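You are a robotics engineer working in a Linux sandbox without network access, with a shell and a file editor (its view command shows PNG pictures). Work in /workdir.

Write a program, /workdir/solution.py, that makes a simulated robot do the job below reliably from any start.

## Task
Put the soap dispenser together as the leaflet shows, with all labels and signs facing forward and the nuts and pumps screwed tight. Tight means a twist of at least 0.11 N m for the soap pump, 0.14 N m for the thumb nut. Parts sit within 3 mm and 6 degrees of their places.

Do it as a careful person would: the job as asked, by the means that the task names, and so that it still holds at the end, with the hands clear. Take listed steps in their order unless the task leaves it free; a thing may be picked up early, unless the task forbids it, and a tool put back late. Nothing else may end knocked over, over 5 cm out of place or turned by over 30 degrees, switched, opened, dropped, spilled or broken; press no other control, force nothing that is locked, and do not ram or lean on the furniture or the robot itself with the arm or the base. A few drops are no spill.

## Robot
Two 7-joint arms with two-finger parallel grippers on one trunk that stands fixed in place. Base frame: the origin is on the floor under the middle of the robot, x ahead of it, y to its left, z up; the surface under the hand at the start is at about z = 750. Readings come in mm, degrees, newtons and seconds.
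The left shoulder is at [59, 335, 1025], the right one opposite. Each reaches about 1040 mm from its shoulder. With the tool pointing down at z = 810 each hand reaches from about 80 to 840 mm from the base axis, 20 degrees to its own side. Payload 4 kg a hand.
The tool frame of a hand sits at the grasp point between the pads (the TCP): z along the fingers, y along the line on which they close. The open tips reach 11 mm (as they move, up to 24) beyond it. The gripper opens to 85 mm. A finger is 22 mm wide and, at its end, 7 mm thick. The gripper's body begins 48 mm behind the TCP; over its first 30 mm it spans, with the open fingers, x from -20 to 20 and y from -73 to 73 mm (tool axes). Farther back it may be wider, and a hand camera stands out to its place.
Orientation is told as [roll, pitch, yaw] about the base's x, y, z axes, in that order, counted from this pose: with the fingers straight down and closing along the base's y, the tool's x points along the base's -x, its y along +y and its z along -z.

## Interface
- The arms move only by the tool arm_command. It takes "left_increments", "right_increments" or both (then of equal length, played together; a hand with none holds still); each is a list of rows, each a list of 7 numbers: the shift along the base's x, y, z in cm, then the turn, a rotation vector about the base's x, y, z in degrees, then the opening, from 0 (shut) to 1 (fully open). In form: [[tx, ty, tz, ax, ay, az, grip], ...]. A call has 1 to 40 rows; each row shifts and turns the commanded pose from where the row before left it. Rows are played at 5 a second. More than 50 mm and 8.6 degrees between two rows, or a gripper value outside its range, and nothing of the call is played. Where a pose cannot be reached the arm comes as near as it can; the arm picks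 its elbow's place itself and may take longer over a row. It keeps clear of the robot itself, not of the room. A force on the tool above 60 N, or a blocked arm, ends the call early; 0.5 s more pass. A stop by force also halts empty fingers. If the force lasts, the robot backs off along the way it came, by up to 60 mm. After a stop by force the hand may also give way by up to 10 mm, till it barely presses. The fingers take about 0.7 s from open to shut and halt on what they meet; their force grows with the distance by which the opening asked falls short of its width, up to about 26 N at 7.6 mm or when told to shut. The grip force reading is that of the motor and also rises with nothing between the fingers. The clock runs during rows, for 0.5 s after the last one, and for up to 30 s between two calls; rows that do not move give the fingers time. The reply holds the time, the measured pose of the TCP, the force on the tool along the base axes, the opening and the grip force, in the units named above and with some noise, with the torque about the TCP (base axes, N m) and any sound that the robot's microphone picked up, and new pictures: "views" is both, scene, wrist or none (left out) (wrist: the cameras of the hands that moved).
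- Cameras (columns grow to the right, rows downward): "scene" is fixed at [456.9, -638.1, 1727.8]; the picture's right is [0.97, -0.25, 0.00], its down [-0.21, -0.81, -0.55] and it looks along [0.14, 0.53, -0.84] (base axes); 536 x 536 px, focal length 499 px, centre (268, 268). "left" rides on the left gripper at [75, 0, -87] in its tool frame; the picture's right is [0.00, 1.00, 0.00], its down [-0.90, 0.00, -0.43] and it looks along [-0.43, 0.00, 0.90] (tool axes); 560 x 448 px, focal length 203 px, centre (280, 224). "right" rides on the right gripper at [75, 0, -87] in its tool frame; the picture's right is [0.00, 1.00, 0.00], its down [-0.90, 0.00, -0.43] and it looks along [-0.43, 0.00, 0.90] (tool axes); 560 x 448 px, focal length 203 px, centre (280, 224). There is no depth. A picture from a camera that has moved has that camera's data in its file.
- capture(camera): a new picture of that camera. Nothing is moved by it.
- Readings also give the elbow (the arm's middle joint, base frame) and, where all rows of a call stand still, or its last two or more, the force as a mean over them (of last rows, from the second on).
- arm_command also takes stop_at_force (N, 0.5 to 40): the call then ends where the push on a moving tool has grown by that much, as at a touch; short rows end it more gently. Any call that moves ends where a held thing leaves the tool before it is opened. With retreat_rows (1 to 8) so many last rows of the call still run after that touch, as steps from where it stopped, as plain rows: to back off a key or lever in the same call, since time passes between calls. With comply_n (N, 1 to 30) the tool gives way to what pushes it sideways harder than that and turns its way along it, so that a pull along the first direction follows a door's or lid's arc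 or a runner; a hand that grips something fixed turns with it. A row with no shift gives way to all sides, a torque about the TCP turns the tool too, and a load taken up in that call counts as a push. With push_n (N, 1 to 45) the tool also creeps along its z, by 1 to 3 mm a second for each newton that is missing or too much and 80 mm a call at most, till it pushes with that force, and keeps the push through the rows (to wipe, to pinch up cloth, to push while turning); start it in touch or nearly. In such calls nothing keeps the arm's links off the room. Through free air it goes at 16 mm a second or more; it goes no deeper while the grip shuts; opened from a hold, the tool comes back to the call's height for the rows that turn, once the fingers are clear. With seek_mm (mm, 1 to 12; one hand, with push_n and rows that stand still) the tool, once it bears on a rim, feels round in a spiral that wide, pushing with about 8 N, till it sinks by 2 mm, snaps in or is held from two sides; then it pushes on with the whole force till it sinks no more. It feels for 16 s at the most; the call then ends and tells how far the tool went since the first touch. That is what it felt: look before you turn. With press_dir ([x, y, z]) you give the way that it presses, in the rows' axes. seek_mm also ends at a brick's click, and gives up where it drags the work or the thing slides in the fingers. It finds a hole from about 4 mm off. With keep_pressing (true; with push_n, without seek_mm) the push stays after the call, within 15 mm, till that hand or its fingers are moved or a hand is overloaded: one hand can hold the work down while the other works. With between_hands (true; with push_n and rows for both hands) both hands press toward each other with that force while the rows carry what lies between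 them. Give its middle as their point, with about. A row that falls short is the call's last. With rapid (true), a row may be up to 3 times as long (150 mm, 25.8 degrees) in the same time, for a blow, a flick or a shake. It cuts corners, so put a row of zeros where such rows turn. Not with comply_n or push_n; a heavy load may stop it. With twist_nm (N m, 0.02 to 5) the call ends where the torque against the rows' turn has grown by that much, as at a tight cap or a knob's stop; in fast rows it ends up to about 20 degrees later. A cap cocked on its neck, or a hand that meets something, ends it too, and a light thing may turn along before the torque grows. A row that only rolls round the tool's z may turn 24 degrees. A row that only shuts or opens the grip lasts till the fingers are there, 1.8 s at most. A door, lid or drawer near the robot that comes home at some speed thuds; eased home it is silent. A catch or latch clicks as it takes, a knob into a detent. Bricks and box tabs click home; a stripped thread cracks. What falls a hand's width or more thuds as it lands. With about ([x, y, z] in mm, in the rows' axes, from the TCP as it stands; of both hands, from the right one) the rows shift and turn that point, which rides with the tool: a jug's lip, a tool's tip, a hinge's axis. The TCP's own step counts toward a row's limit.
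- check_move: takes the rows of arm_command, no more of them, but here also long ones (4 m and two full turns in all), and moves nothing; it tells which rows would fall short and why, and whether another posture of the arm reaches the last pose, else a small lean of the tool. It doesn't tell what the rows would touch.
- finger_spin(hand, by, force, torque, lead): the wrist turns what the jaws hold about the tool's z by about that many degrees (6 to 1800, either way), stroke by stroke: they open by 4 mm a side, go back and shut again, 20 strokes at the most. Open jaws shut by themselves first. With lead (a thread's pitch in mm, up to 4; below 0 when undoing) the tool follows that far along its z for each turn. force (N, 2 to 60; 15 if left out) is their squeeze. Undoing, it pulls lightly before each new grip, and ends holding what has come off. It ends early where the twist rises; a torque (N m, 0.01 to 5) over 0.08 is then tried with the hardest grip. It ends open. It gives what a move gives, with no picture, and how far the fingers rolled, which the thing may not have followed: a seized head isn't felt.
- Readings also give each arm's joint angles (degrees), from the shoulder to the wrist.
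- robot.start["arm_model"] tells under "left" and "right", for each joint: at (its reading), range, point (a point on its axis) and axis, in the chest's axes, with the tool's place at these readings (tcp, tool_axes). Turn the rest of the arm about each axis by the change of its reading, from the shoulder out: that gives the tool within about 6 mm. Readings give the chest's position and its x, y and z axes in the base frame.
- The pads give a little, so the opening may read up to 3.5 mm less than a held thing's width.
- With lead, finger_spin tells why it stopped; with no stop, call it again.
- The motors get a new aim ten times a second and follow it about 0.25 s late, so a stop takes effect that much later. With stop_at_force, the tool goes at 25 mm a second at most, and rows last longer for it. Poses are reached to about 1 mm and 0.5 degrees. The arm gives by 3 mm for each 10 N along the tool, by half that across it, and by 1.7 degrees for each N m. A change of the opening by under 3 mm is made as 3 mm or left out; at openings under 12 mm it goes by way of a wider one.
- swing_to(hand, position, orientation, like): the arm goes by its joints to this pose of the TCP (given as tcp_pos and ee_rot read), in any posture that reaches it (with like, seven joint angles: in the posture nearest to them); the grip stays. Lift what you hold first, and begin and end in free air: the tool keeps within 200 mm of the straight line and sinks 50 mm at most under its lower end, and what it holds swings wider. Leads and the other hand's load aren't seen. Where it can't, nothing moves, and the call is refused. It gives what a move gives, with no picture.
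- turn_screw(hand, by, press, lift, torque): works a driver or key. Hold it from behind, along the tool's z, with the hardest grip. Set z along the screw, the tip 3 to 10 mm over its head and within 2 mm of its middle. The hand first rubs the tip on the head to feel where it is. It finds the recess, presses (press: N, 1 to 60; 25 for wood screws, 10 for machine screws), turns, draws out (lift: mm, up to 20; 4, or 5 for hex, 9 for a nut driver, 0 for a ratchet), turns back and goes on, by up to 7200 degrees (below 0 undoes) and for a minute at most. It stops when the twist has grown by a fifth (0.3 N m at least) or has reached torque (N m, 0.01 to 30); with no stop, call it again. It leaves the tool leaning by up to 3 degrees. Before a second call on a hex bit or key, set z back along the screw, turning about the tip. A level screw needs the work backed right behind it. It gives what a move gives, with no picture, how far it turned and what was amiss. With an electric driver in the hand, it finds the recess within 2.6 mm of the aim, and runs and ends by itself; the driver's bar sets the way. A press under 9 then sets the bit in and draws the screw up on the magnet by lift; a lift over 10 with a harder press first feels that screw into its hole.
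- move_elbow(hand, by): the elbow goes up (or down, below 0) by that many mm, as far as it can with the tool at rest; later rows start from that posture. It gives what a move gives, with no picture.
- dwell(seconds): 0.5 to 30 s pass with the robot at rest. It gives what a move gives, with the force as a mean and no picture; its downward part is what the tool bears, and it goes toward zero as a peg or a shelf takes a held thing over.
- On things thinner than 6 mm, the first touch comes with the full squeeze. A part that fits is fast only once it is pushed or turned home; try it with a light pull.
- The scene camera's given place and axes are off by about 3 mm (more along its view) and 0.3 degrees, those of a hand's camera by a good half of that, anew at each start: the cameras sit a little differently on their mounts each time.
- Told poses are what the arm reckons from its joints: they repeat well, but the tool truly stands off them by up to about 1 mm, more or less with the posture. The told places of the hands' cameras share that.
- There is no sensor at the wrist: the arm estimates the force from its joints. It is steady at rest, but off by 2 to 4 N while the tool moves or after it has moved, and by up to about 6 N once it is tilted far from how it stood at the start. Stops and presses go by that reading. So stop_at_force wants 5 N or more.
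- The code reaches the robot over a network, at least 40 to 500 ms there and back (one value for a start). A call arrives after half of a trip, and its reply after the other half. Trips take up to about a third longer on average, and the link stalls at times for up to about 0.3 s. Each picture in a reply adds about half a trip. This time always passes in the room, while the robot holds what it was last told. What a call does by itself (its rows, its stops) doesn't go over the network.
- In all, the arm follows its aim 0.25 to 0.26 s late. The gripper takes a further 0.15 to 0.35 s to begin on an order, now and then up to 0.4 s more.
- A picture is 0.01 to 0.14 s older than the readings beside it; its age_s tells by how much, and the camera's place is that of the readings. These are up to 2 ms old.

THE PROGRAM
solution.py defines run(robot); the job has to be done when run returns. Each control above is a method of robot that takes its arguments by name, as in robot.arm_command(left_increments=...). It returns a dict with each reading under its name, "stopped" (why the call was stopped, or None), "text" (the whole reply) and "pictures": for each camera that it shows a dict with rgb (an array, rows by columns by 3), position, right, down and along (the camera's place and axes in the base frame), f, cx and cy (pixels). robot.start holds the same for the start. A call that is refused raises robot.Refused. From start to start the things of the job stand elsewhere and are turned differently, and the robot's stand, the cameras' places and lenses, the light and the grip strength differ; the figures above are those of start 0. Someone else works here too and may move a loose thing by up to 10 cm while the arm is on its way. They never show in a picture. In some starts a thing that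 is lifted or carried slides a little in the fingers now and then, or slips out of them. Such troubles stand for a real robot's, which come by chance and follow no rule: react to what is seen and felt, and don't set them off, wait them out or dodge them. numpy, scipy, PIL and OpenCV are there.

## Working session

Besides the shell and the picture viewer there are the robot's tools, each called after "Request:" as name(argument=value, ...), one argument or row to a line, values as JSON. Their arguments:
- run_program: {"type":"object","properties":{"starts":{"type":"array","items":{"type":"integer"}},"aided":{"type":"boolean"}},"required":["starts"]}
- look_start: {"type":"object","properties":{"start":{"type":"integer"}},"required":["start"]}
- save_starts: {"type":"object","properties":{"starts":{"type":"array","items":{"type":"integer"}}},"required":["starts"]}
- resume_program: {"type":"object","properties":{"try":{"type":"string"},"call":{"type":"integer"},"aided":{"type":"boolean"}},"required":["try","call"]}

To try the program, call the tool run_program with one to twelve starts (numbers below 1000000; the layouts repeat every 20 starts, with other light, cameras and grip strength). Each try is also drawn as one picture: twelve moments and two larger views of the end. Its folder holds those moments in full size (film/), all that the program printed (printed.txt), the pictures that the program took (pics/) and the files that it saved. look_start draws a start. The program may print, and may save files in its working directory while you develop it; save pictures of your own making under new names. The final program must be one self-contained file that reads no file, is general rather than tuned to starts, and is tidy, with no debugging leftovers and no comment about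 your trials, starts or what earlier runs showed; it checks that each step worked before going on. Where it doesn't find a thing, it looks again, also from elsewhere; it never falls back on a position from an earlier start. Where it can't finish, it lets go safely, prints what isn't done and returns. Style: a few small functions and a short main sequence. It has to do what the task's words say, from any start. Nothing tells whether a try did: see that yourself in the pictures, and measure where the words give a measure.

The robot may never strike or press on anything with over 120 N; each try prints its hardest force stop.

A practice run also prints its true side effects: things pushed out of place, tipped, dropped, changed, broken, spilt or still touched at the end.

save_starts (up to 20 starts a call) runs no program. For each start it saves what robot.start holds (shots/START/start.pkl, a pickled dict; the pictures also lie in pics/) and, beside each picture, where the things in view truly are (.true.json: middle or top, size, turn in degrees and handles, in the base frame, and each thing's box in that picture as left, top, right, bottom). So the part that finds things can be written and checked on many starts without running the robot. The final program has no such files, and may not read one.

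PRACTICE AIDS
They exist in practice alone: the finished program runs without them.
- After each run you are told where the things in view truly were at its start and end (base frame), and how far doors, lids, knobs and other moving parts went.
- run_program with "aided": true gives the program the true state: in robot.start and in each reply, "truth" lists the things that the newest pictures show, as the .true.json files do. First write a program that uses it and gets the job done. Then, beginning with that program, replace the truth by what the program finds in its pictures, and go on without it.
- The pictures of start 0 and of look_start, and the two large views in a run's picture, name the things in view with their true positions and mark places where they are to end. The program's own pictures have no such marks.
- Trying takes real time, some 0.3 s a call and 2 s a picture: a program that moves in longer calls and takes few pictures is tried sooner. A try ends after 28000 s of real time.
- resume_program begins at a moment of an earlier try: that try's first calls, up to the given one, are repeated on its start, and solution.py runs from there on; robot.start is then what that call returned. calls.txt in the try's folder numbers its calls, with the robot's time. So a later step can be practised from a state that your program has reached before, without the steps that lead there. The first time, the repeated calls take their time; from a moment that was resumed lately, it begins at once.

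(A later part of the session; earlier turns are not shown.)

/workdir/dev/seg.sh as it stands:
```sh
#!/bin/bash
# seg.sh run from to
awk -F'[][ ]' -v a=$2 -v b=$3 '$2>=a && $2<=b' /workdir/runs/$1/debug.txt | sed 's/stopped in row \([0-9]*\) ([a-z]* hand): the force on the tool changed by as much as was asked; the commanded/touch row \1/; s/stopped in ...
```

Request:
run_program(
  starts=[103,104,105,106,107,108,109,111,122,133,134,141],
  aided=true,
)

```text
start 103: the program ran to its end; ended at 2097 s after 816 calls; force stops 0; side effects: none; picture: runs/061_start103/film.png
truly, at the start (base frame, mm): dispenser stand middle [377.0, -69.0, 817.0], turned -123.0 degrees; shampoo refill middle [435.0, 199.0, 825.0], turned 74.0 degrees; shampoo sign middle [380.0, 220.0, 772.0], turned -90.0 degrees; conditioner refill middle [495.0, 298.0, 825.0], turned -95.0 degrees; conditioner sign middle [380.0, 148.0, 772.0], turned -90.0 degrees; body wash refill middle [515.0, 220.0, 825.0], turned -87.0 degrees; body wash sign middle [380.0, 292.0, 772.0], turned -90.0 degrees; lock plate middle [565.0, -89.0, 774.0], turned -87.0 degrees; soap pump middle [508.0, -306.0, 842.0], turned -96.0 degrees; soap pump middle [501.0, -375.0, 842.0], turned -96.0 degrees; soap pump middle [495.0, -445.0, 842.0], turned -96.0 degrees; thumb nut middle [369.0, -470.0, 765.0], turned -142.0 degrees; thumb nut middle [346.0, -393.0, 757.0], turned -119.0 degrees; pump board middle [470.0, -372.0, 809.0], turned -96.0 degrees; dispenser leaflet middle [755.0, -184.0, 883.0], turned -98.0 degrees; refill board middle [455.0, 220.0, 758.0], turned -90.0 degrees
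truly, at the end (base frame, mm): dispenser stand middle [377.0, -69.0, 817.0], turned -123.0 degrees; shampoo refill middle [428.0, -18.0, 829.0], turned -125.0 degrees; shampoo sign middle [386.0, 10.0, 776.0], turned -124.0 degrees; conditioner refill middle [390.0, -77.0, 829.0], turned -125.0 degrees; conditioner sign middle [347.0, -49.0, 776.0], turned -123.0 degrees; body wash refill middle [351.0, -135.0, 829.0], turned -125.0 degrees; body wash sign middle [309.0, -107.0, 776.0], turned -123.0 degrees; lock plate middle [390.0, -78.0, 872.0], turned -123.0 degrees; soap pump middle [422.0, -14.0, 855.0], turned -124.0 degrees; soap pump middle [383.0, -72.0, 855.0], turned -123.0 degrees; soap pump middle [344.0, -131.0, 855.0], turned -123.0 degrees; thumb nut middle [321.0, -181.0, 883.0], turned -97.0 degrees; thumb nut middle [458.0, 28.0, 883.0], turned -117.0 degrees; pump board middle [470.0, -372.0, 809.0], turned -96.0 degrees
The dispenser is complete.

start 104: the program ran to its end; ended at 2446 s after 918 calls; force stops 0; side effects: none; picture: runs/061_start104/film.png
truly, at the start (base frame, mm): dispenser stand middle [430.0, 54.0, 817.0], turned -112.0 degrees; shampoo refill middle [560.0, 167.0, 779.0], turned -177.0 degrees; shampoo sign middle [430.0, 370.0, 772.0], turned -90.0 degrees; conditioner refill middle [545.0, 448.0, 825.0], turned -95.0 degrees; conditioner sign middle [430.0, 298.0, 772.0], turned -90.0 degrees; body wash refill middle [565.0, 370.0, 825.0], turned -87.0 degrees; body wash sign middle [430.0, 442.0, 772.0], turned -90.0 degrees; lock plate middle [634.0, 59.0, 774.0], turned -90.0 degrees; soap pump middle [459.0, -161.0, 842.0], turned -90.0 degrees; soap pump middle [458.0, -231.0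, 842.0], turned -90.0 degrees; soap pump middle [458.0, -301.0, 842.0], turned -90.0 degrees; thumb nut middle [456.0, -370.0, 757.0], turned 76.0 degrees; thumb nut middle [408.0, -369.0, 757.0], turned 0.0 degrees; pump board middle [426.0, -231.0, 809.0], turned -90.0 degrees; refill board middle [505.0, 370.0, 758.0], turned -90.0 degrees; plate rest middle [634.0, 59.0, 760.0], turned -90.0 degrees
truly, at the end (base frame, mm): dispenser stand middle [431.0, 55.0, 817.0], turned -112.0 degrees; shampoo refill middle [471.0, 114.0, 829.0], turned -113.0 degrees; shampoo sign middle [424.0, 134.0, 776.0], turned -112.0 degrees; conditioner refill middle [445.0, 49.0, 829.0], turned -113.0 degrees; conditioner sign middle [398.0, 68.0, 776.0], turned -112.0 degrees; body wash refill middle [419.0, -16.0, 829.0], turned -113.0 degrees; body wash sign middle [372.0, 3.0, 776.0], turned -112.0 degrees; lock plate middle [445.0, 48.0, 872.0], turned -112.0 degrees; soap pump middle [464.0, 117.0, 855.0], turned -113.0 degrees; soap pump middle [438.0, 52.0, 855.0], turned -112.0 degrees; soap pump middle [412.0, -13.0, 855.0], turned -113.0 degrees; thumb nut middle [398.0, -67.0, 883.0], turned 88.0 degrees; thumb nut middle [492.0, 165.0, 883.0], turned 137.0 degrees; refill board middle [505.0, 370.0, 758.0], turned -90.0 degrees; pump board middle [426.0, -231.0, 809.0], turned -90.0 degrees
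shampoo refill: the shampoo refill has been moved
The dispenser is complete.

start 105: the program ran to its end; ended at 2576 s after 964 calls; force stops 0; side effects: none; picture: runs/061_start105/film.png
truly, at the start (base frame, mm): dispenser stand middle [449.0, -38.0, 817.0], turned -81.0 degrees; shampoo refill middle [474.0, 162.0, 825.0], turned 81.0 degrees; shampoo sign middle [430.0, 270.0, 772.0], turned -90.0 degrees; conditioner refill middle [545.0, 348.0, 825.0], turned -95.0 degrees; conditioner sign middle [430.0, 198.0, 772.0], turned -90.0 degrees; body wash refill middle [565.0, 270.0, 825.0], turned -87.0 degrees; body wash sign middle [430.0, 342.0, 772.0], turned -90.0 degrees; lock plate middle [616.0, -19.0, 774.0], turned -80.0 degrees; soap pump middle [526.0, -306.0, 842.0], turned -82.0 degrees; soap pump middle [536.0, -375.0, 842.0], turned -82.0 degrees; soap pump middle [546.0, -445.0, 842.0], turned -82.0 degrees; thumb nut middle [440.0, -473.0, 765.0], turned 37.0 degrees; thumb nut middle [500.0, -238.0, 757.0], turned -119.0 degrees; refill board middle [505.0, 270.0, 758.0], turned -90.0 degrees; pump board middle [504.0, -380.0, 809.0], turned -82.0 degrees; plate rest middle [616.0, -19.0, 760.0], turned -80.0 degrees
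truly, at the end (base frame, mm): dispenser stand middle [451.0, -37.0, 817.0], turned -82.0 degrees; shampoo refill middle [456.0, 34.0, 829.0], turned -83.0 degrees; shampoo sign middle [405.0, 28.0, 776.0], turned -82.0 degrees; conditioner refill middle [466.0, -35.0, 829.0], turned -83.0 degrees; conditioner sign middle [416.0, -42.0, 776.0], turned -82.0 degrees; body wash refill middle [476.0, -104.0, 829.0], turned -83.0 degrees; body wash sign middle [425.0, -112.0, 776.0], turned -82.0 degrees; lock plate middle [465.0, -34.0, 872.0], turned -82.0 degrees; soap pump middle [458.0, -36.0, 855.0], turned -81.0 degrees; soap pump middle [468.0, -105.0, 855.0], turned -81.0 degrees; thumb nut middle [483.0, -159.0, 883.0], turned -159.0 degrees; pump board middle [504.0, -380.0, 809.0], turned -82.0 degrees; refill board middle [505.0, 270.0, 758.0], turned -90.0 degrees
right thumb nut: it slipped out of the fingers
shampoo pump: the fingers met something
The dispenser is complete.

start 106: the program ran to its end; ended at 2267 s after 871 calls; force stops 0; side effects: none; picture: runs/061_start106/film.png
truly, at the start (base frame, mm): dispenser stand middle [427.0, -35.0, 817.0], turned -135.0 degrees; shampoo refill middle [543.0, 128.0, 774.0], turned 178.0 degrees; shampoo sign middle [430.0, 320.0, 772.0], turned -90.0 degrees; conditioner refill middle [545.0, 398.0, 825.0], turned -95.0 degrees; conditioner sign middle [430.0, 248.0, 772.0], turned -90.0 degrees; body wash refill middle [565.0, 320.0, 825.0], turned -87.0 degrees; body wash sign middle [430.0, 392.0, 772.0], turned -90.0 degrees; lock plate middle [628.0, -22.0, 774.0], turned -92.0 degrees; soap pump middle [530.0, -237.0, 842.0], turned -89.0 degrees; soap pump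 middle [532.0, -307.0, 842.0], turned -89.0 degrees; soap pump middle [533.0, -377.0, 842.0], turned -89.0 degrees; thumb nut middle [614.0, -331.0, 757.0], turned 27.0 degrees; thumb nut middle [631.0, -262.0, 757.0], turned 38.0 degrees; pump board middle [500.0, -308.0, 809.0], turned -89.0 degrees; refill board middle [505.0, 320.0, 758.0], turned -90.0 degrees; plate rest middle [628.0, -21.0, 760.0], turned -92.0 degrees
truly, at the end (base frame, mm): dispenser stand middle [427.0, -35.0, 817.0], turned -135.0 degrees; shampoo refill middle [487.0, 4.0, 829.0], turned -136.0 degrees; shampoo sign middle [451.0, 40.0, 776.0], turned -135.0 degrees; conditioner refill middle [438.0, -46.0, 829.0], turned -136.0 degrees; conditioner sign middle [402.0, -10.0, 776.0], turned -135.0 degrees; body wash refill middle [388.0, -95.0, 829.0], turned -136.0 degrees; body wash sign middle [353.0, -59.0, 776.0], turned -135.0 degrees; lock plate middle [438.0, -46.0, 872.0], turned -135.0 degrees; soap pump middle [383.0, -90.0, 855.0], turned -134.0 degrees; thumb nut middle [350.0, -134.0, 883.0], turned 63.0 degrees; pump board middle [500.0, -308.0, 809.0], turned -89.0 degrees; refill board middle [505.0, 320.0, 758.0], turned -90.0 degrees
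The dispenser is complete.

start 107: the program ran to its end; ended at 3969 s after 1042 calls; force stops 0; side effects: none; picture: runs/061_start107/film.png
truly, at the start (base frame, mm): dispenser stand middle [406.0, -62.0, 817.0], turned 96.0 degrees; shampoo refill middle [471.0, 170.0, 825.0], turned -169.0 degrees; shampoo sign middle [330.0, 270.0, 772.0], turned -90.0 degrees; conditioner refill middle [445.0, 348.0, 825.0], turned -95.0 degrees; conditioner sign middle [330.0, 198.0, 772.0], turned -90.0 degrees; body wash refill middle [465.0, 270.0, 825.0], turned -87.0 degrees; body wash sign middle [330.0, 342.0, 772.0], turned -90.0 degrees; lock plate middle [520.0, -45.0, 774.0], turned -90.0 degrees; soap pump middle [469.0, -295.0, 842.0], turned -80.0 degrees; soap pump middle [482.0, -364.0, 842.0], turned -80.0 degrees; soap pump middle [494.0, -432.0, 842.0], turned -80.0 degrees; thumb nut middle [404.0, -360.0, 765.0], turned 137.0 degrees; thumb nut middle [414.0, -470.0, 765.0], turned 156.0 degrees; refill board middle [405.0, 270.0, 758.0], turned -90.0 degrees; plate rest middle [520.0, -45.0, 760.0], turned -90.0 degrees; pump board middle [450.0, -369.0, 809.0], turned -80.0 degrees
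truly, at the end (base frame, mm): dispenser stand middle [406.0, -62.0, 817.0], turned 96.0 degrees; shampoo refill middle [398.0, -134.0, 829.0], turned 95.0 degrees; shampoo sign middle [330.0, 270.0, 772.0], turned -90.0 degrees; conditioner refill middle [391.0, -64.0, 829.0], turned 97.0 degrees; conditioner sign middle [330.0, 198.0, 772.0], turned -90.0 degrees; body wash refill middle [389.0, 22.0, 851.0], turned 108.0 degrees; body wash sign middle [330.0, 342.0, 772.0], turned -90.0 degrees; lock plate middle [520.0, -45.0, 774.0], turned -90.0 degrees; soap pump middle [469.0, -295.0, 842.0], turned -80.0 degrees; soap pump middle [482.0, -364.0, 842.0], turned -80.0 degrees; soap pump middle [494.0, -432.0, 842.0], turned -80.0 degrees; thumb nut middle [404.0, -360.0, 765.0], turned 137.0 degrees; thumb nut middle [414.0, -470.0, 765.0], turned 156.0 degrees; pump board middle [450.0, -369.0, 809.0], turned -80.0 degrees; refill board middle [405.0, 270.0, 758.0], turned -90.0 degrees
body wash refill: it slipped out of the fingers
body wash refill: it is nowhere to be seen
body wash refill: it is nowhere to be seen
body wash refill: it is nowhere to be seen
body wash refill: it is nowhere to be seen
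body wash refill: it is nowhere to be seen
body wash refill: it is nowhere to be seen
body wash refill: it is nowhere to be seen
body wash refill: it is nowhere to be seen
body wash refill: it is nowhere to be seen
body wash refill: it is nowhere to be seen
body wash refill: it is nowhere to be seen
Not done: body wash refill, lock plate, left thumb nut, right thumb nut, shampoo pump, conditioner pump, body wash pump, shampoo sign, conditioner sign, body wash sign

start 108: the program ran to its end; ended at 2021 s after 799 calls; force stops 0; side effects: none; picture: runs/061_start108/film.png
truly, at the start (base frame, mm): dispenser stand middle [453.0, -29.0, 817.0], turned 100.0 degrees; shampoo refill middle [585.0, 193.0, 825.0], turned 130.0 degrees; shampoo sign middle [430.0, 270.0, 772.0], turned -90.0 degrees; conditioner refill middle [545.0, 348.0, 825.0], turned -95.0 degrees; conditioner sign middle [430.0, 198.0, 772.0], turned -90.0 degrees; body wash refill middle [565.0, 270.0, 825.0], turned -87.0 degrees; body wash sign middle [430.0, 342.0, 772.0], turned -90.0 degrees; lock plate middle [605.0, -13.0, 774.0], turned -77.0 degrees; soap pump middle [565.0, -295.0, 842.0], turned -103.0 degrees; soap pump middle [549.0, -364.0, 842.0], turned -103.0 degrees; soap pump middle [533.0, -432.0, 842.0], turned -103.0 degrees; thumb nut middle [447.0, -294.0, 765.0], turned -6.0 degrees; thumb nut middle [410.0, -421.0, 765.0], turned 3.0 degrees; pump board middle [518.0, -356.0, 809.0], turned -103.0 degrees; refill board middle [505.0, 270.0, 758.0], turned -90.0 degrees; plate rest middle [605.0, -13.0, 760.0], turned -77.0 degrees
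truly, at the end (base frame, mm): dispenser stand middle [453.0, -29.0, 817.0], turned 99.0 degrees; shampoo refill middle [449.0, -100.0, 829.0], turned 98.0 degrees; shampoo sign middle [500.0, -93.0, 776.0], turned 99.0 degrees; conditioner refill middle [438.0, -31.0, 829.0], turned 98.0 degrees; conditioner sign middle [489.0, -23.0, 776.0], turned 99.0 degrees; body wash refill middle [427.0, 38.0, 829.0], turned 98.0 degrees; body wash sign middle [478.0, 46.0, 776.0], turned 99.0 degrees; lock plate middle [438.0, -30.0, 872.0], turned -81.0 degrees; soap pump middle [446.0, -30.0, 855.0], turned 100.0 degrees; soap pump middle [457.0, -99.0, 855.0], turned 99.0 degrees; soap pump middle [435.0, 39.0, 855.0], turned 100.0 degrees; thumb nut middle [418.0, 92.0, 883.0], turned 30.0 degrees; thumb nut middle [458.0, -154.0, 883.0], turned 44.0 degrees; pump board middle [518.0, -356.0, 809.0], turned -103.0 degrees; refill board middle [505.0, 270.0, 758.0], turned -90.0 degrees
The dispenser is complete.

start 109: the program ran to its end; ended at 2078 s after 814 calls; force stops 0; side effects: none; picture: runs/061_start109/film.png
truly, at the start (base frame, mm): dispenser stand middle [488.0, -113.0, 817.0], turned 61.0 degrees; shampoo refill middle [541.0, 178.0, 825.0], turned 117.0 degrees; shampoo sign middle [480.0, 170.0, 772.0], turned -90.0 degrees; conditioner refill middle [717.0, 132.0, 817.0], turned 87.0 degrees; conditioner sign middle [480.0, 98.0, 772.0], turned -90.0 degrees; body wash refill middle [615.0, 170.0, 825.0], turned -87.0 degrees; body wash sign middle [480.0, 242.0, 772.0], turned -90.0 degrees; lock plate middle [660.0, -141.0, 774.0], turned -90.0 degrees; soap pump middle [622.0, -355.0, 842.0], turned -95.0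 degrees; soap pump middle [617.0, -425.0, 842.0], turned -95.0 degrees; soap pump middle [611.0, -495.0, 842.0], turned -95.0 degrees; thumb nut middle [447.0, -340.0, 757.0], turned 10.0 degrees; thumb nut middle [450.0, -414.0, 757.0], turned -53.0 degrees; pump board middle [585.0, -423.0, 809.0], turned -95.0 degrees; refill board middle [555.0, 170.0, 758.0], turned -90.0 degrees; plate rest middle [660.0, -141.0, 760.0], turned -90.0 degrees
truly, at the end (base frame, mm): dispenser stand middle [487.0, -112.0, 817.0], turned 61.0 degrees; shampoo refill middle [440.0, -166.0, 829.0], turned 60.0 degrees; shampoo sign middle [485.0, -191.0, 776.0], turned 61.0 degrees; conditioner refill middle [474.0, -105.0, 829.0], turned 60.0 degrees; conditioner sign middle [519.0, -130.0, 776.0], turned 61.0 degrees; body wash refill middle [508.0, -43.0, 829.0], turned 60.0 degrees; body wash sign middle [553.0, -68.0, 776.0], turned 61.0 degrees; lock plate middle [474.0, -105.0, 872.0], turned -119.0 degrees; soap pump middle [447.0, -170.0, 855.0], turned 63.0 degrees; soap pump middle [481.0, -109.0, 855.0], turned 61.0 degrees; soap pump middle [515.0, -47.0, 855.0], turned 61.0 degrees; thumb nut middle [534.0, 5.0, 883.0], turned 17.0 degrees; thumb nut middle [414.0, -214.0, 883.0], turned -51.0 degrees; pump board middle [585.0, -423.0, 809.0], turned -95.0 degrees
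The dispenser is complete.

start 111: the program ran to its end; ended at 2096 s after 805 calls; force stops 0; side effects: none; picture: runs/061_start111/film.png
truly, at the start (base frame, mm): dispenser stand middle [330.0, -76.0, 817.0], turned -138.0 degrees; shampoo refill middle [392.0, 215.0, 825.0], turned 68.0 degrees; shampoo sign middle [330.0, 220.0, 772.0], turned -90.0 degrees; conditioner refill middle [445.0, 298.0, 825.0], turned -95.0 degrees; conditioner sign middle [330.0, 148.0, 772.0], turned -90.0 degrees; body wash refill middle [465.0, 220.0, 825.0], turned -87.0 degrees; body wash sign middle [330.0, 292.0, 772.0], turned -90.0 degrees; lock plate middle [520.0, -95.0, 774.0], turned -90.0 degrees; soap pump middle [477.0, -322.0, 842.0], turned -103.0 degrees; soap pump middle [462.0, -390.0, 842.0], turned -103.0 degrees; soap pump middle [447.0, -459.0, 842.0], turned -103.0 degrees; thumb nut middle [276.0, -298.0, 757.0], turned -115.0 degrees; thumb nut middle [423.0, -316.0, 765.0], turned -93.0 degrees; refill board middle [405.0, 220.0, 758.0], turned -90.0 degrees; pump board middle [431.0, -383.0, 809.0], turned -103.0 degrees; plate rest middle [520.0, -95.0, 760.0], turned -90.0 degrees
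truly, at the end (base frame, mm): dispenser stand middle [330.0, -76.0, 817.0], turned -138.0 degrees; shampoo refill middle [392.0, -40.0, 829.0], turned -139.0 degrees; shampoo sign middle [358.0, -2.0, 776.0], turned -138.0 degrees; conditioner refill middle [340.0, -87.0, 829.0], turned -139.0 degrees; conditioner sign middle [306.0, -49.0, 776.0], turned -138.0 degrees; body wash refill middle [288.0, -134.0, 829.0], turned -139.0 degrees; body wash sign middle [254.0, -96.0, 776.0], turned -138.0 degrees; lock plate middle [340.0, -88.0, 872.0], turned -138.0 degrees; soap pump middle [283.0, -128.0, 855.0], turned -137.0 degrees; soap pump middle [335.0, -81.0, 855.0], turned -137.0 degrees; soap pump middle [387.0, -34.0, 855.0], turned -137.0 degrees; thumb nut middle [433.0, -3.0, 883.0], turned 7.0 degrees; thumb nut middle [247.0, -171.0, 883.0], turned -152.0 degrees; pump board middle [431.0, -383.0, 809.0], turned -103.0 degrees
The dispenser is complete.

start 122: the program ran to its end; ended at 2305 s after 850 calls; force stops 0; side effects: none; picture: runs/061_start122/film.png
truly, at the start (base frame, mm): dispenser stand middle [407.0, -11.0, 817.0], turned -103.0 degrees; shampoo refill middle [484.0, 214.0, 825.0], turned 97.0 degrees; shampoo sign middle [380.0, 320.0, 772.0], turned -90.0 degrees; conditioner refill middle [495.0, 398.0, 825.0], turned -95.0 degrees; conditioner sign middle [380.0, 248.0, 772.0], turned -90.0 degrees; body wash refill middle [632.0, 275.0, 774.0], turned -18.0 degrees; body wash sign middle [380.0, 392.0, 772.0], turned -90.0 degrees; lock plate middle [549.0, -4.0, 774.0], turned -96.0 degrees; soap pump middle [509.0, -251.0, 842.0], turned -92.0 degrees; soap pump middle [506.0, -321.0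, 842.0], turned -92.0 degrees; soap pump middle [504.0, -391.0, 842.0], turned -92.0 degrees; thumb nut middle [305.0, -388.0, 757.0], turned -42.0 degrees; thumb nut middle [565.0, -267.0, 765.0], turned -155.0 degrees; plate rest middle [549.0, -4.0, 760.0], turned -96.0 degrees; pump board middle [474.0, -320.0, 809.0], turned -92.0 degrees; refill board middle [455.0, 320.0, 758.0], turned -90.0 degrees
truly, at the end (base frame, mm): dispenser stand middle [407.0, -10.0, 817.0], turned -103.0 degrees; shampoo refill middle [437.0, 55.0, 829.0], turned -104.0 degrees; shampoo sign middle [387.0, 66.0, 776.0], turned -102.0 degrees; conditioner refill middle [421.0, -13.0, 829.0], turned -104.0 degrees; conditioner sign middle [371.0, -1.0, 776.0], turned -103.0 degrees; body wash refill middle [406.0, -82.0, 829.0], turned -104.0 degrees; body wash sign middle [356.0, -70.0, 776.0], turned -103.0 degrees; lock plate middle [422.0, -13.0, 872.0], turned -103.0 degrees; soap pump middle [429.0, 57.0, 855.0], turned -103.0 degrees; soap pump middle [398.0, -80.0, 855.0], turned -102.0 degrees; soap pump middle [413.0, -12.0, 855.0], turned -102.0 degrees; thumb nut middle [449.0, 108.0, 883.0], turned -20.0 degrees; thumb nut middle [393.0, -135.0, 883.0], turned -45.0 degrees; pump board middle [474.0, -320.0, 809.0], turned -92.0 degrees; refill board middle [455.0, 320.0, 758.0], turned -90.0 degrees
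The dispenser is complete.

start 133: the program ran to its end; ended at 2346 s after 966 calls; force stops 0; side effects: none; picture: runs/061_start133/film.png
truly, at the start (base frame, mm): dispenser stand middle [558.0, -24.0, 817.0], turned -88.0 degrees; shampoo refill middle [542.0, 256.0, 825.0], turned -1.0 degrees; shampoo sign middle [480.0, 320.0, 772.0], turned -90.0 degrees; conditioner refill middle [595.0, 398.0, 825.0], turned -95.0 degrees; conditioner sign middle [480.0, 248.0, 772.0], turned -90.0 degrees; body wash refill middle [615.0, 320.0, 825.0], turned -87.0 degrees; body wash sign middle [480.0, 392.0, 772.0], turned -90.0 degrees; lock plate middle [702.0, -46.0, 774.0], turned -81.0 degrees; soap pump middle [609.0, -268.0, 842.0], turned -99.0 degrees; soap pump middle [598.0, -337.0, 842.0], turned -99.0 degrees; soap pump middle [586.0, -406.0, 842.0], turned -99.0 degrees; thumb nut middle [664.0, -348.0, 765.0], turned 45.0 degrees; thumb nut middle [489.0, -216.0, 765.0], turned 167.0 degrees; pump board middle [566.0, -332.0, 809.0], turned -99.0 degrees; refill board middle [555.0, 320.0, 758.0], turned -90.0 degrees
truly, at the end (base frame, mm): dispenser stand middle [559.0, -24.0, 817.0], turned -88.0 degrees; shampoo refill middle [572.0, 47.0, 829.0], turned -90.0 degrees; shampoo sign middle [521.0, 45.0, 776.0], turned -88.0 degrees; conditioner refill middle [574.0, -23.0, 829.0], turned -90.0 degrees; conditioner sign middle [522.0, -24.0, 776.0], turned -88.0 degrees; body wash refill middle [576.0, -93.0, 829.0], turned -90.0 degrees; body wash sign middle [524.0, -94.0, 776.0], turned -88.0 degrees; lock plate middle [574.0, -24.0, 872.0], turned -89.0 degrees; soap pump middle [564.0, 47.0, 855.0],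 turned -88.0 degrees; soap pump middle [566.0, -24.0, 855.0], turned -87.0 degrees; thumb nut middle [570.0, 102.0, 883.0], turned -9.0 degrees; thumb nut middle [577.0, -148.0, 883.0], turned 161.0 degrees; pump board middle [566.0, -332.0, 809.0], turned -99.0 degrees; refill board middle [555.0, 320.0, 758.0], turned -90.0 degrees
The dispenser is complete.

start 134: the program ran to its end; ended at 1993 s after 803 calls; force stops 0; side effects: none; picture: runs/061_start134/film.png
truly, at the start (base frame, mm): dispenser stand middle [494.0, -58.0, 817.0], turned -51.0 degrees; shampoo refill middle [545.0, 210.0, 825.0], turned -81.0 degrees; shampoo sign middle [480.0, 220.0, 772.0], turned -90.0 degrees; conditioner refill middle [595.0, 298.0, 825.0], turned -95.0 degrees; conditioner sign middle [480.0, 148.0, 772.0], turned -90.0 degrees; body wash refill middle [615.0, 220.0, 825.0], turned -87.0 degrees; body wash sign middle [480.0, 292.0, 772.0], turned -90.0 degrees; lock plate middle [682.0, -93.0, 774.0], turned -91.0 degrees; soap pump middle [607.0, -327.0, 842.0], turned -90.0 degrees; soap pump middle [607.0, -397.0, 842.0], turned -90.0 degrees; soap pump middle [607.0, -467.0, 842.0], turned -90.0 degrees; thumb nut middle [485.0, -525.0, 757.0], turned -119.0 degrees; thumb nut middle [509.0, -309.0, 765.0], turned -163.0 degrees; refill board middle [555.0, 220.0, 758.0], turned -90.0 degrees; pump board middle [575.0, -396.0, 809.0], turned -90.0 degrees
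truly, at the end (base frame, mm): dispenser stand middle [494.0, -57.0, 817.0], turned -51.0 degrees; shampoo refill middle [462.0, 7.0, 829.0], turned -52.0 degrees; shampoo sign middle [423.0, -26.0, 776.0], turned -51.0 degrees; conditioner refill middle [506.0, -48.0, 829.0], turned -52.0 degrees; conditioner sign middle [466.0, -80.0, 776.0], turned -51.0 degrees; body wash refill middle [550.0, -102.0, 829.0], turned -52.0 degrees; body wash sign middle [510.0, -134.0, 776.0], turned -51.0 degrees; lock plate middle [506.0, -49.0, 872.0], turned 129.0 degrees; soap pump middle [544.0, -107.0, 855.0], turned -50.0 degrees; soap pump middle [500.0, -53.0, 855.0], turned -51.0 degrees; pump board middle [575.0, -396.0, 809.0], turned -90.0 degrees
left thumb nut: the left thumb nut is not where it was
The dispenser is complete.

start 141: the program ran to its end; ended at 1943 s after 773 calls; force stops 0; side effects: none; picture: runs/061_start141/film.png
truly, at the start (base frame, mm): dispenser stand middle [470.0, -117.0, 817.0], turned 92.0 degrees; shampoo refill middle [533.0, 130.0, 825.0], turned -83.0 degrees; shampoo sign middle [427.0, 207.0, 772.0], turned -89.0 degrees; conditioner refill middle [541.0, 287.0, 825.0], turned -94.0 degrees; conditioner sign middle [428.0, 135.0, 772.0], turned -89.0 degrees; body wash refill middle [562.0, 209.0, 825.0], turned -86.0 degrees; body wash sign middle [426.0, 279.0, 772.0], turned -89.0 degrees; lock plate middle [600.0, -83.0, 774.0], turned -83.0 degrees; soap pump middle [543.0, -345.0, 842.0], turned -99.0 degrees; soap pump middle [533.0, -414.0, 842.0], turned -99.0 degrees; soap pump middle [522.0, -483.0, 842.0], turned -99.0 degrees; thumb nut middle [582.0, -524.0, 765.0], turned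 60.0 degrees; thumb nut middle [417.0, -482.0, 765.0], turned 130.0 degrees; pump board middle [501.0, -409.0, 809.0], turned -99.0 degrees; plate rest middle [600.0, -83.0, 760.0], turned -83.0 degrees; refill board middle [502.0, 208.0, 758.0], turned -89.0 degrees
truly, at the end (base frame, mm): dispenser stand middle [470.0, -117.0, 817.0], turned 92.0 degrees; shampoo refill middle [457.0, -187.0, 829.0], turned 91.0 degrees; shampoo sign middle [508.0, -185.0, 776.0], turned 92.0 degrees; conditioner refill middle [455.0, -117.0, 829.0], turned 91.0 degrees; conditioner sign middle [507.0, -115.0, 776.0], turned 92.0 degrees; body wash refill middle [453.0, -47.0, 829.0], turned 91.0 degrees; body wash sign middle [503.0, -45.0, 776.0], turned 92.0 degrees; lock plate middle [456.0, -117.0, 872.0], turned -88.0 degrees; soap pump middle [463.0, -117.0, 855.0], turned 93.0 degrees; soap pump middle [465.0, -187.0, 855.0], turned 93.0 degrees; soap pump middle [461.0, -47.0, 855.0], turned 92.0 degrees; thumb nut middle [451.0, 8.0, 883.0], turned -115.0 degrees; thumb nut middle [459.0, -242.0, 883.0], turned 162.0 degrees; pump board middle [501.0, -409.0, 809.0], turned -99.0 degrees
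The dispenser is complete.
```

```bash
cd /workdir; grep -n "TROUBLE" runs/061_start107/debug.txt | head -3 | cut -c1-200; N=$(grep -m1 TROUBLE runs/061_start107/debug.txt | sed 's/^\[\([0-9]*\).*/\1/'); dev/seg.sh 061_start107 $((N-14)) $((N+45)) 220 | head -70; cat dev/rp.py dev/reg.py | head -70
```

```text
205:[146 403s] TROUBLE it slipped out of the fingers @ read<play<follow<travel<look_from<home_in<put<advance
300:[224 710s] TROUBLE it is nowhere to be seen @ locate<advance<persist<assemble<run<run<<module>
400:[306 1036s] TROUBLE it is nowhere to be seen @ locate<advance<persist<assemble<run<run<<module>
[134 376s]  look l 518.8,297.4,895.6 lean -0,0 yaw -151 roll 26/42
[134 376s]   find refill board 5 v True q 0.82/0.82 n1 405.0,269.7,750.0 y-90.0 t0.0 ERR [ 0.  -0.3  0. ] y-0 T0 0.3s
[134 376s]   find body wash refill 5 v True q 0.93/0.93 n1 465.2,269.4,758.0 y-86.8 t0.0 ERR [ 0.2 -0.6  0.5] y0 T0 0.5s
[134 376s]   orient body wash refill True  m 0 -7 -7 -3 465.2,269.4,758.0 y-86.8 t0.0 ERR [ 0.2 -0.6  0.5] y0 T0
[134 376s] IN_PLACE body wash refill False [ 254.2 -106.2   -4. ] [  0.    0.  177.6]
[134 376s] IN_PLACE body wash refill False [ 254.2 -106.2   -4. ] [  0.    0.  177.6]
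[134 376s] IN_PLACE body wash refill False [ 254.2 -106.2   -4. ] [  0.    0.  177.6]
[134 376s] PLAN body wash refill left grip [ -0.    0.  133.2  -0.   -0.  -45. ]  to stand 70.0,16.0,12.0 y0.0 t0.0 rolls 67 -76 2.1s
[138 384s]  look l 465.2,269.2,971.9 lean 0,-0 yaw -132 roll 51/65
[138 384s]   find body wash refill 1 v True q 0.93/0.93 n1 465.1,269.2,758.0 y-86.8 t0.0 ERR [ 0.1 -0.8  0.5] y0 T0 0.1s
[141 389s]  look l 465.2,269.2,930.3 lean 0,-0 yaw -132 roll 50/66
[141 389s]   find body wash refill 2 v True q 0.94/0.94 n1 465.1,269.2,758.0 y-86.8 t0.0 ERR [ 0.1 -0.8  0.5] y0 T0 0.2s
[144 396s]  picked body wash refill l 465.0,269.3,919.2 lean 0,-0 yaw -132 roll 50/67 gap 23.1
[146 403s]    > l stopped in row 24 (left hand): the held thing left the tool; the commanded pose is now the measured  heard: thud [385.0, 5.4, 1083.2] F [0.4, -0.3, -1.4] [0.14, -0.1, -0.13] gap 0.0
[146 403s] TROUBLE it slipped out of the fingers @ read<play<follow<travel<look_from<home_in<put<advance
[146 403s]  let go l 385.0,5.4,1083.2 lean 0,0 yaw 51 roll -78/-78 None
[148 405s] SURVEY
[150 408s]  look l 450.5,119.7,1059.5 lean -0,-0 yaw 90 roll -59/-55
[152 412s]  look l 540.3,259.8,1059.5 lean 0,0 yaw 180 roll 4/14
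[154 416s]  look l 450.9,329.3,1059.1 lean -0,-0 yaw -90 roll 84/97
[158 425s]  look r 450.2,-119.6,1061.4 lean 0,-0 yaw -90 roll 58/55
[160 429s]  look r 539.8,-260.1,1061.8 lean 0,0 yaw -180 roll -5/-14
[162 433s]  look r 450.4,-329.6,1060.7 lean 0,-0 yaw 90 roll -84/-97
[162 433s]   find stand 6 v True q 0.69/0.69 n1 407.2,-62.4,750.0 y95.6 t0.0 ERR [ 1.2 -0.4  0.5] y-0 T0 0.7s
[162 433s]   find stand 6 v True q 0.69/0.69 n1 407.2,-62.4,750.0 y95.6 t0.0 ERR [ 1.2 -0.4  0.5] y-0 T0 0.7s
[162 433s]   find refill board 6 v True q 0.82/0.82 n1 405.4,269.9,750.0 y-90.0 t0.0  0.3s
[162 433s]   find pump board 6 v True q 0.85/0.85 n1 450.5,-369.0,750.0 y-79.6 t0.0 ERR [ 0.5 -0.  -0. ] y0 T0 0.2s
[162 433s]   find leaflet 6 v True q 0.76/0.76 n1 713.8,-118.9,750.0 y-80.3 t0.0 ERR [-0.2 -0.9 -0. ] y-0 T0 0.2s
[162 433s]   find body wash refill 6 v False q 0.36/0.37 n9 None  9.0s
[162 433s]   find lock plate 6 v True q 0.85/0.85 n1 520.0,-44.8,770.4 y89.9 t0.0 ERR [0.  0.2 0.4] y180 T0 0.5s
[162 433s]   find left thumb nut 6 v True q 0.96/0.96 n1 414.0,-469.7,758.0 y0.3 t0.0 ERR [-0.   0.3  0. ] y-156 T0 0.5s
[162 433s]   find right thumb nut 6 v True q 0.95/0.95 n1 404.1,-359.5,758.0 y-0.4 t0.0 ERR [0.1 0.5 0. ] y-137 T0 0.2s
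[162 433s]   find shampoo pump 6 v True q 0.75/0.75 n1 477.2,-293.0,868.8 y-79.2 t0.0 ERR [0.8 0.6 0.8] y1 T0 0.6s
[162 433s]   find conditioner pump 6 v True q 0.76/0.76 n1 502.5,-430.6,868.8 y-80.2 t0.0 ERR [1.1 0.1 0.8] y-0 T0 0.3s
[162 433s]   find body wash pump 6 v True q 0.70/0.70 n1 489.8,-361.8,868.8 y-79.6 t0.0 ERR [0.4 0.9 0.8] y0 T0 0.3s
[162 433s]   find shampoo sign 6 v True q 0.97/0.97 n1 330.4,269.9,758.0 y-90.0 t0.0 ERR [ 0.4 -0.1  0. ] y-0 T0 0.7s
[162 433s]   find conditioner sign 6 v True q 1.01/1.01 n1 330.3,197.9,758.0 y-90.1 t0.0 ERR [ 0.3 -0.1  0. ] y-0 T0 0.6s
[162 433s]   find body wash sign 6 v True q 1.00/1.00 n1 330.5,341.9,758.0 y-90.0 t0.0 ERR [ 0.5 -0.1 -0. ] y-0 T0 0.6s
[162 433s] IN_PLACE lock plate False [   6.6 -130.   -97.6] [-0.   0.  -5.6]
[162 433s] IN_PLACE left thumb nut False [-281.    16.8 -118. ] [ -0.    0.  -95.3]
[162 433s]   orient left thumb nut True 97 97 97 97 m 0 0 0 0 0 414.0,-469.7,758.0 y-0.0 t0.0 ERR [-0.   0.3  0. ] y-156 T0
[162 433s] IN_PLACE left thumb nut False [-281.    16.8 -118. ] [ -0.    0.  -95.6]
[162 433s] IN_PLACE right thumb nut False [-420.3   16.  -118. ] [ -0.    0.  -95.9]
[162 433s]   orient right thumb nut True 96 96 96 96 m 0 0 0 0 0 404.1,-359.5,758.0 y-0.5 t0.0 ERR [0.1 0.5 0. ] y-138 T0
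[162 433s] IN_PLACE right thumb nut False [-420.3   16.  -118. ] [ -0.    0.  -96.1]
[162 433s]   orient shampoo pump True 75 69 68 67 m 0 0 0 0 0 477.2,-293.0,868.8 y-79.1 t0.0 ERR [0.8 0.6 0.8] y1 T0
[162 433s] IN_PLACE shampoo pump False [-166.2  -63.3  -13.2] [  -0.    -0.  -174.7]
[162 433s]   orient conditioner pump True 76 66 66 65 m 0 0 0 0 0 502.5,-430.6,868.9 y-80.3 t0.0 ERR [1.1 0.1 0.9] y-0 T0
[162 433s] IN_PLACE conditioner pump False [-375.7  -75.1  -13.1] [  -0.    -0.  -175.8]
[162 433s]   orient body wash pump True 70 64 64 64 m 0 0 0 0 0 489.8,-361.8,868.9 y-79.6 t0.0 ERR [0.4 0.9 0.9] y0 T0
[162 433s] IN_PLACE body wash pump False [-375.9  -69.2  -13.1] [  -0.    -0.  -175.2]
[162 433s]   orient shampoo sign False  m 0 -3 330.4,269.9,758.0 y-90.0 t0.0 ERR [ 0.4 -0.1  0. ] y-0 T0
[162 433s] IN_PLACE shampoo sign False [408.2  79.1  -4. ] [  0.   -0.  174.4]
[162 433s]   orient conditioner sign False  m 0 -3 330.3,197.9,758.0 y-90.1 t0.0 ERR [ 0.3 -0.1  0. ] y-0 T0
[162 433s] IN_PLACE conditioner sign False [266.6  86.2  -4. ] [  0.    0.  174.4]
[162 433s]   orient body wash sign False  m 0 -3 330.5,341.9,758.0 y-90.0 t0.0 ERR [ 0.5 -0.1 -0. ] y-0 T0
[162 433s] IN_PLACE body wash sign False [339.9  72.1  -4. ] [  0.   -0.  174.4]
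[164 469s]  look r 620.2,-430.2,990.8 lean -0,0 yaw -95 roll 93/90
[166 475s]  look r 620.5,-430.4,991.7 lean 0,0 yaw 85 roll -70/-90
[166 475s]   find body wash refill 2 v False q -0.00/-0.00 n9 None  4.1s
[168 486s]  look r 379.3,-430.7,990.4 lean -0,0 yaw -98 roll 100/90
[170 492s]  look r 378.3,-431.8,990.5 lean 0,0 yaw 82 roll -77/-89
[170 492s]   find body wash refill 2 v False q -0.00/-0.00 n9 None  3.8s
[172 503s]  look r 620.0,-259.5,990.0 lean -0,0 yaw -78 roll 86/90
[174 509s]  look r 620.7,-259.7,990.7 lean -0,-0 yaw 102 roll -77/-90
[174 509s]   find body wash refill 2 v False q -0.00/-0.00 n9 None  4.2s
[176 520s]  look r 380.7,-259.7,990.7 lean 0,-0 yaw -69 roll 96/90
[178 526s]  look r 381.6,-259.5,991.5 lean 0,-0 yaw 111 roll -81/-90
[178 526s]   find body wash refill 2 v False q -0.00/0.06 n9 None  4.2s
[180 537s]  look r 618.5,-89.4,988.6 lean 0,0 yaw -63 roll 81/90
"""replay helpers: R=Run('018_start0'); R.view(n); R.bench(n)"""
import sys,pickle,types,glob,json
sys.path.insert(0,'/workdir/dev')
from off import *
ns={}; source('abcdefgh',ns); globals().update({k:v for k,v in ns.items() if not k.startswith('__')})
_start=pickle.load(open('/workdir/shots/0/start.pkl','rb'))
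class Run:
    def __init__(s,name):
        s.dir=f'/workdir/runs/{name}'; d=pickle.load(open(s.dir+'/looks.pkl','rb')); s.looks={l['n']:l for l in d['looks']}; s.calls=d['calls']
        F=sorted((f[:-4] for f in glob.glob(s.dir+'/pics/*.png')),key=lambda f:int(f.split('/')[-1].split('_')[0])); s.files=dict(zip(list(s.looks)[::-1],F[::-1]))
        s.b=Bench(types.SimpleNamespace(start=_start,Refused=KeyError)); s.t={t.name:t for t in s.b.things}
    def view(s,n,load=True,mount=None):
        l=s.looks[n]; f=s.files[n]; p=json.load(open(f+'.json')); p['rgb']=np.array(Image.open(f+'.png').convert('RGB'))
        last=[k for k in s.looks.values() if k['side']==l['side']][-1]
        a=types.SimpleNamespace(side=l['side'],tool=l['tool'],gap=l['gap'],mount=last['mount'] if mount is None else mount,white=last['white']); v=View(a,p); v.l=l
        if load and l['held']: v.load=[(s.t[l['held']].shape,l['poses'][l['held']])]
        return v
    def bench(s,n):
        l=s.looks[n]
        for k,p in l['poses'].items(): s.t[k].pose=p
        for a in s.b.arms: a.part=s.t[l['held']] if l['held'] and a.side==l['side'] else None
        return s.b
    def draw(s,n,names=(),size=(700,560),focus=None,g=.8,pad=25,after=False):
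        v=s.view(n,False); b=s.bench(n); P=[]
        if after:
            m=min([k for k in s.looks if k>n],default=n); b=s.bench(m)
        for k in names:
            t=s.t[k]; P.append(v.contour(t.shape,t.pose,b.others(t))[0])
        P=np.concatenate(P) if P else np.zeros((0,3))
        if focus is None:
            F=apply(v.camera,np.array([[-280,-224,v.focal],[280,224,v.focal]])); pad=0
        else: F=apply(s.t[focus].pose,s.t[focus].shape.cloud)
        return crop(v,F,size,pad,g,False,P if len(P) else None,str(n))
def P(T): return '%.1f,%.1f,%.1f y%.1f t%.1f' % (*T[:3, 3], np.degrees(np.arctan2(T[1, 0], T[0, 0])), np.degrees(np.arccos(np.clip(T[2, 2], -1, 1))))
"""offline regression: reg.py hold|find runs..."""
import sys,re; sys.path.insert(0,'/workdir/dev')
from rp import *
import rp
MID = {STAND: (0, 0, 67.5), BOTTLE: (0, 0, 67.5), PLATE: (0, 0, 4), NUT: (0, 0, 7), PUMP: (0, -7.5, -26), SIGN: (0, 0, 14), BOARD: (0, 0, 8), RACK: (0, 0, 59), LEAFLET: (0, 0, 133), REST: (0, 0, 10)}
def err(t,pose,truth):
    key='soap pump' if t.shape is PUMP else 'thumb nut' if t.shape is NUT else t.name
    c=apply(pose,MID[t.shape]); T=[u for u in truth if key in u['name']]
    if not T: return None
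    u=min(T,key=lambda u:norm(c-u['centre'])); tilt=np.degrees(np.arccos(np.clip(pose[2,2],-1,1)))
    y=wrap(np.degrees(np.arctan2(pose[1,0],pose[0,0]))-u['yaw']); y={NUT:0,PLATE:wrap(2*y)/2,SIGN:wrap(2*y)/2,BOTTLE:wrap(4*y)/4}.get(t.shape,y)*(u['tilt']<30)
    return np.r_[c-u['centre'],y,tilt-(min(u['tilt'],180-u['tilt']) if t.shape is PLATE else u['tilt'])]
def bad(e): return bool(e is not None and (norm(e[:2])>2.3 or abs(e[2])>2.5 or abs(e[3])>3.5 or abs(e[4])>3))
np.set_printoptions(precision=1,suppress=True,linewidth=200)
def holds(run,only=''):
    R=Run(run)
    for n,l in R.looks.items():
        if not l['held'] or only not in l['held']: continue
        t=R.t[l['held']]; v=R.view(n,False); t.pose=old=l['tool']@l['before']
        a=types.SimpleNamespace(part=t,tool=l['tool'],hold=l['before'],gap=l['gap']); Arm.check_hold(a,v)
        s=[fit(t.shape,p,[v],[],l['tool'],(0.2,0.2,0.2,.01,.01,.01))[0] for p in (old,t.pose)]; e0,e1=err(t,old,l['truth']),err(t,t.pose,l['truth'])
        if max(apart(old,t.pose))>.01 or bad(e1) or max(apart(l['hold'],l['before']))>.01: print(run[4:],n,t.name,'n%d'%len(v.contour(t.shape,old,[])[0]),'%.2f %.2f'%tuple(s),e0,e1,'BAD'*bad(e1),flush=True)
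def episodes(run):
    R=Run(run); N=list(R.looks); picked=set(); seen=set()
    for line in open(R.dir+'/debug.txt'):
        if m:=re.match(r'\[(\d+) \d+s\]  picked (.*) [lr] -?\d',line): picked.add(m[2])
        if m:=re.match(r'\[(\d+) \d+s\]   find (.*) (\d+) v',line):
            n,name,k=int(m[1]),m[2],int(m[3]); i=N.index(n) if n in N else None
            if i is None or i<12 or not R.t[name].loose or R.looks[n]['poses'][name] is None or (n,name) in seen: continue
            seen.add((n,name)); L=N[i-k+1:i+1]; b=R.bench(n); t=R.t[name]; t.pose=R.looks[L[0]]['poses'][name]; t.origin=t.pose if name in picked else None
            if t.pose is not None: yield R,b,t,L
def finds(run,only='',top=1300):
    tot=nb=0
    for R,b,t,L in episodes(run):
        if only not in t.name or L[-1]>top: continue
        V=[R.view(n) for n in L]; q,p=judge(t,t.pose,V,b.others(t)); truth=sum((R.looks[n]['truth'] for n in L),[]); e0,e=err(t,t.pose,truth),err(t,p,truth); tot+=1
```

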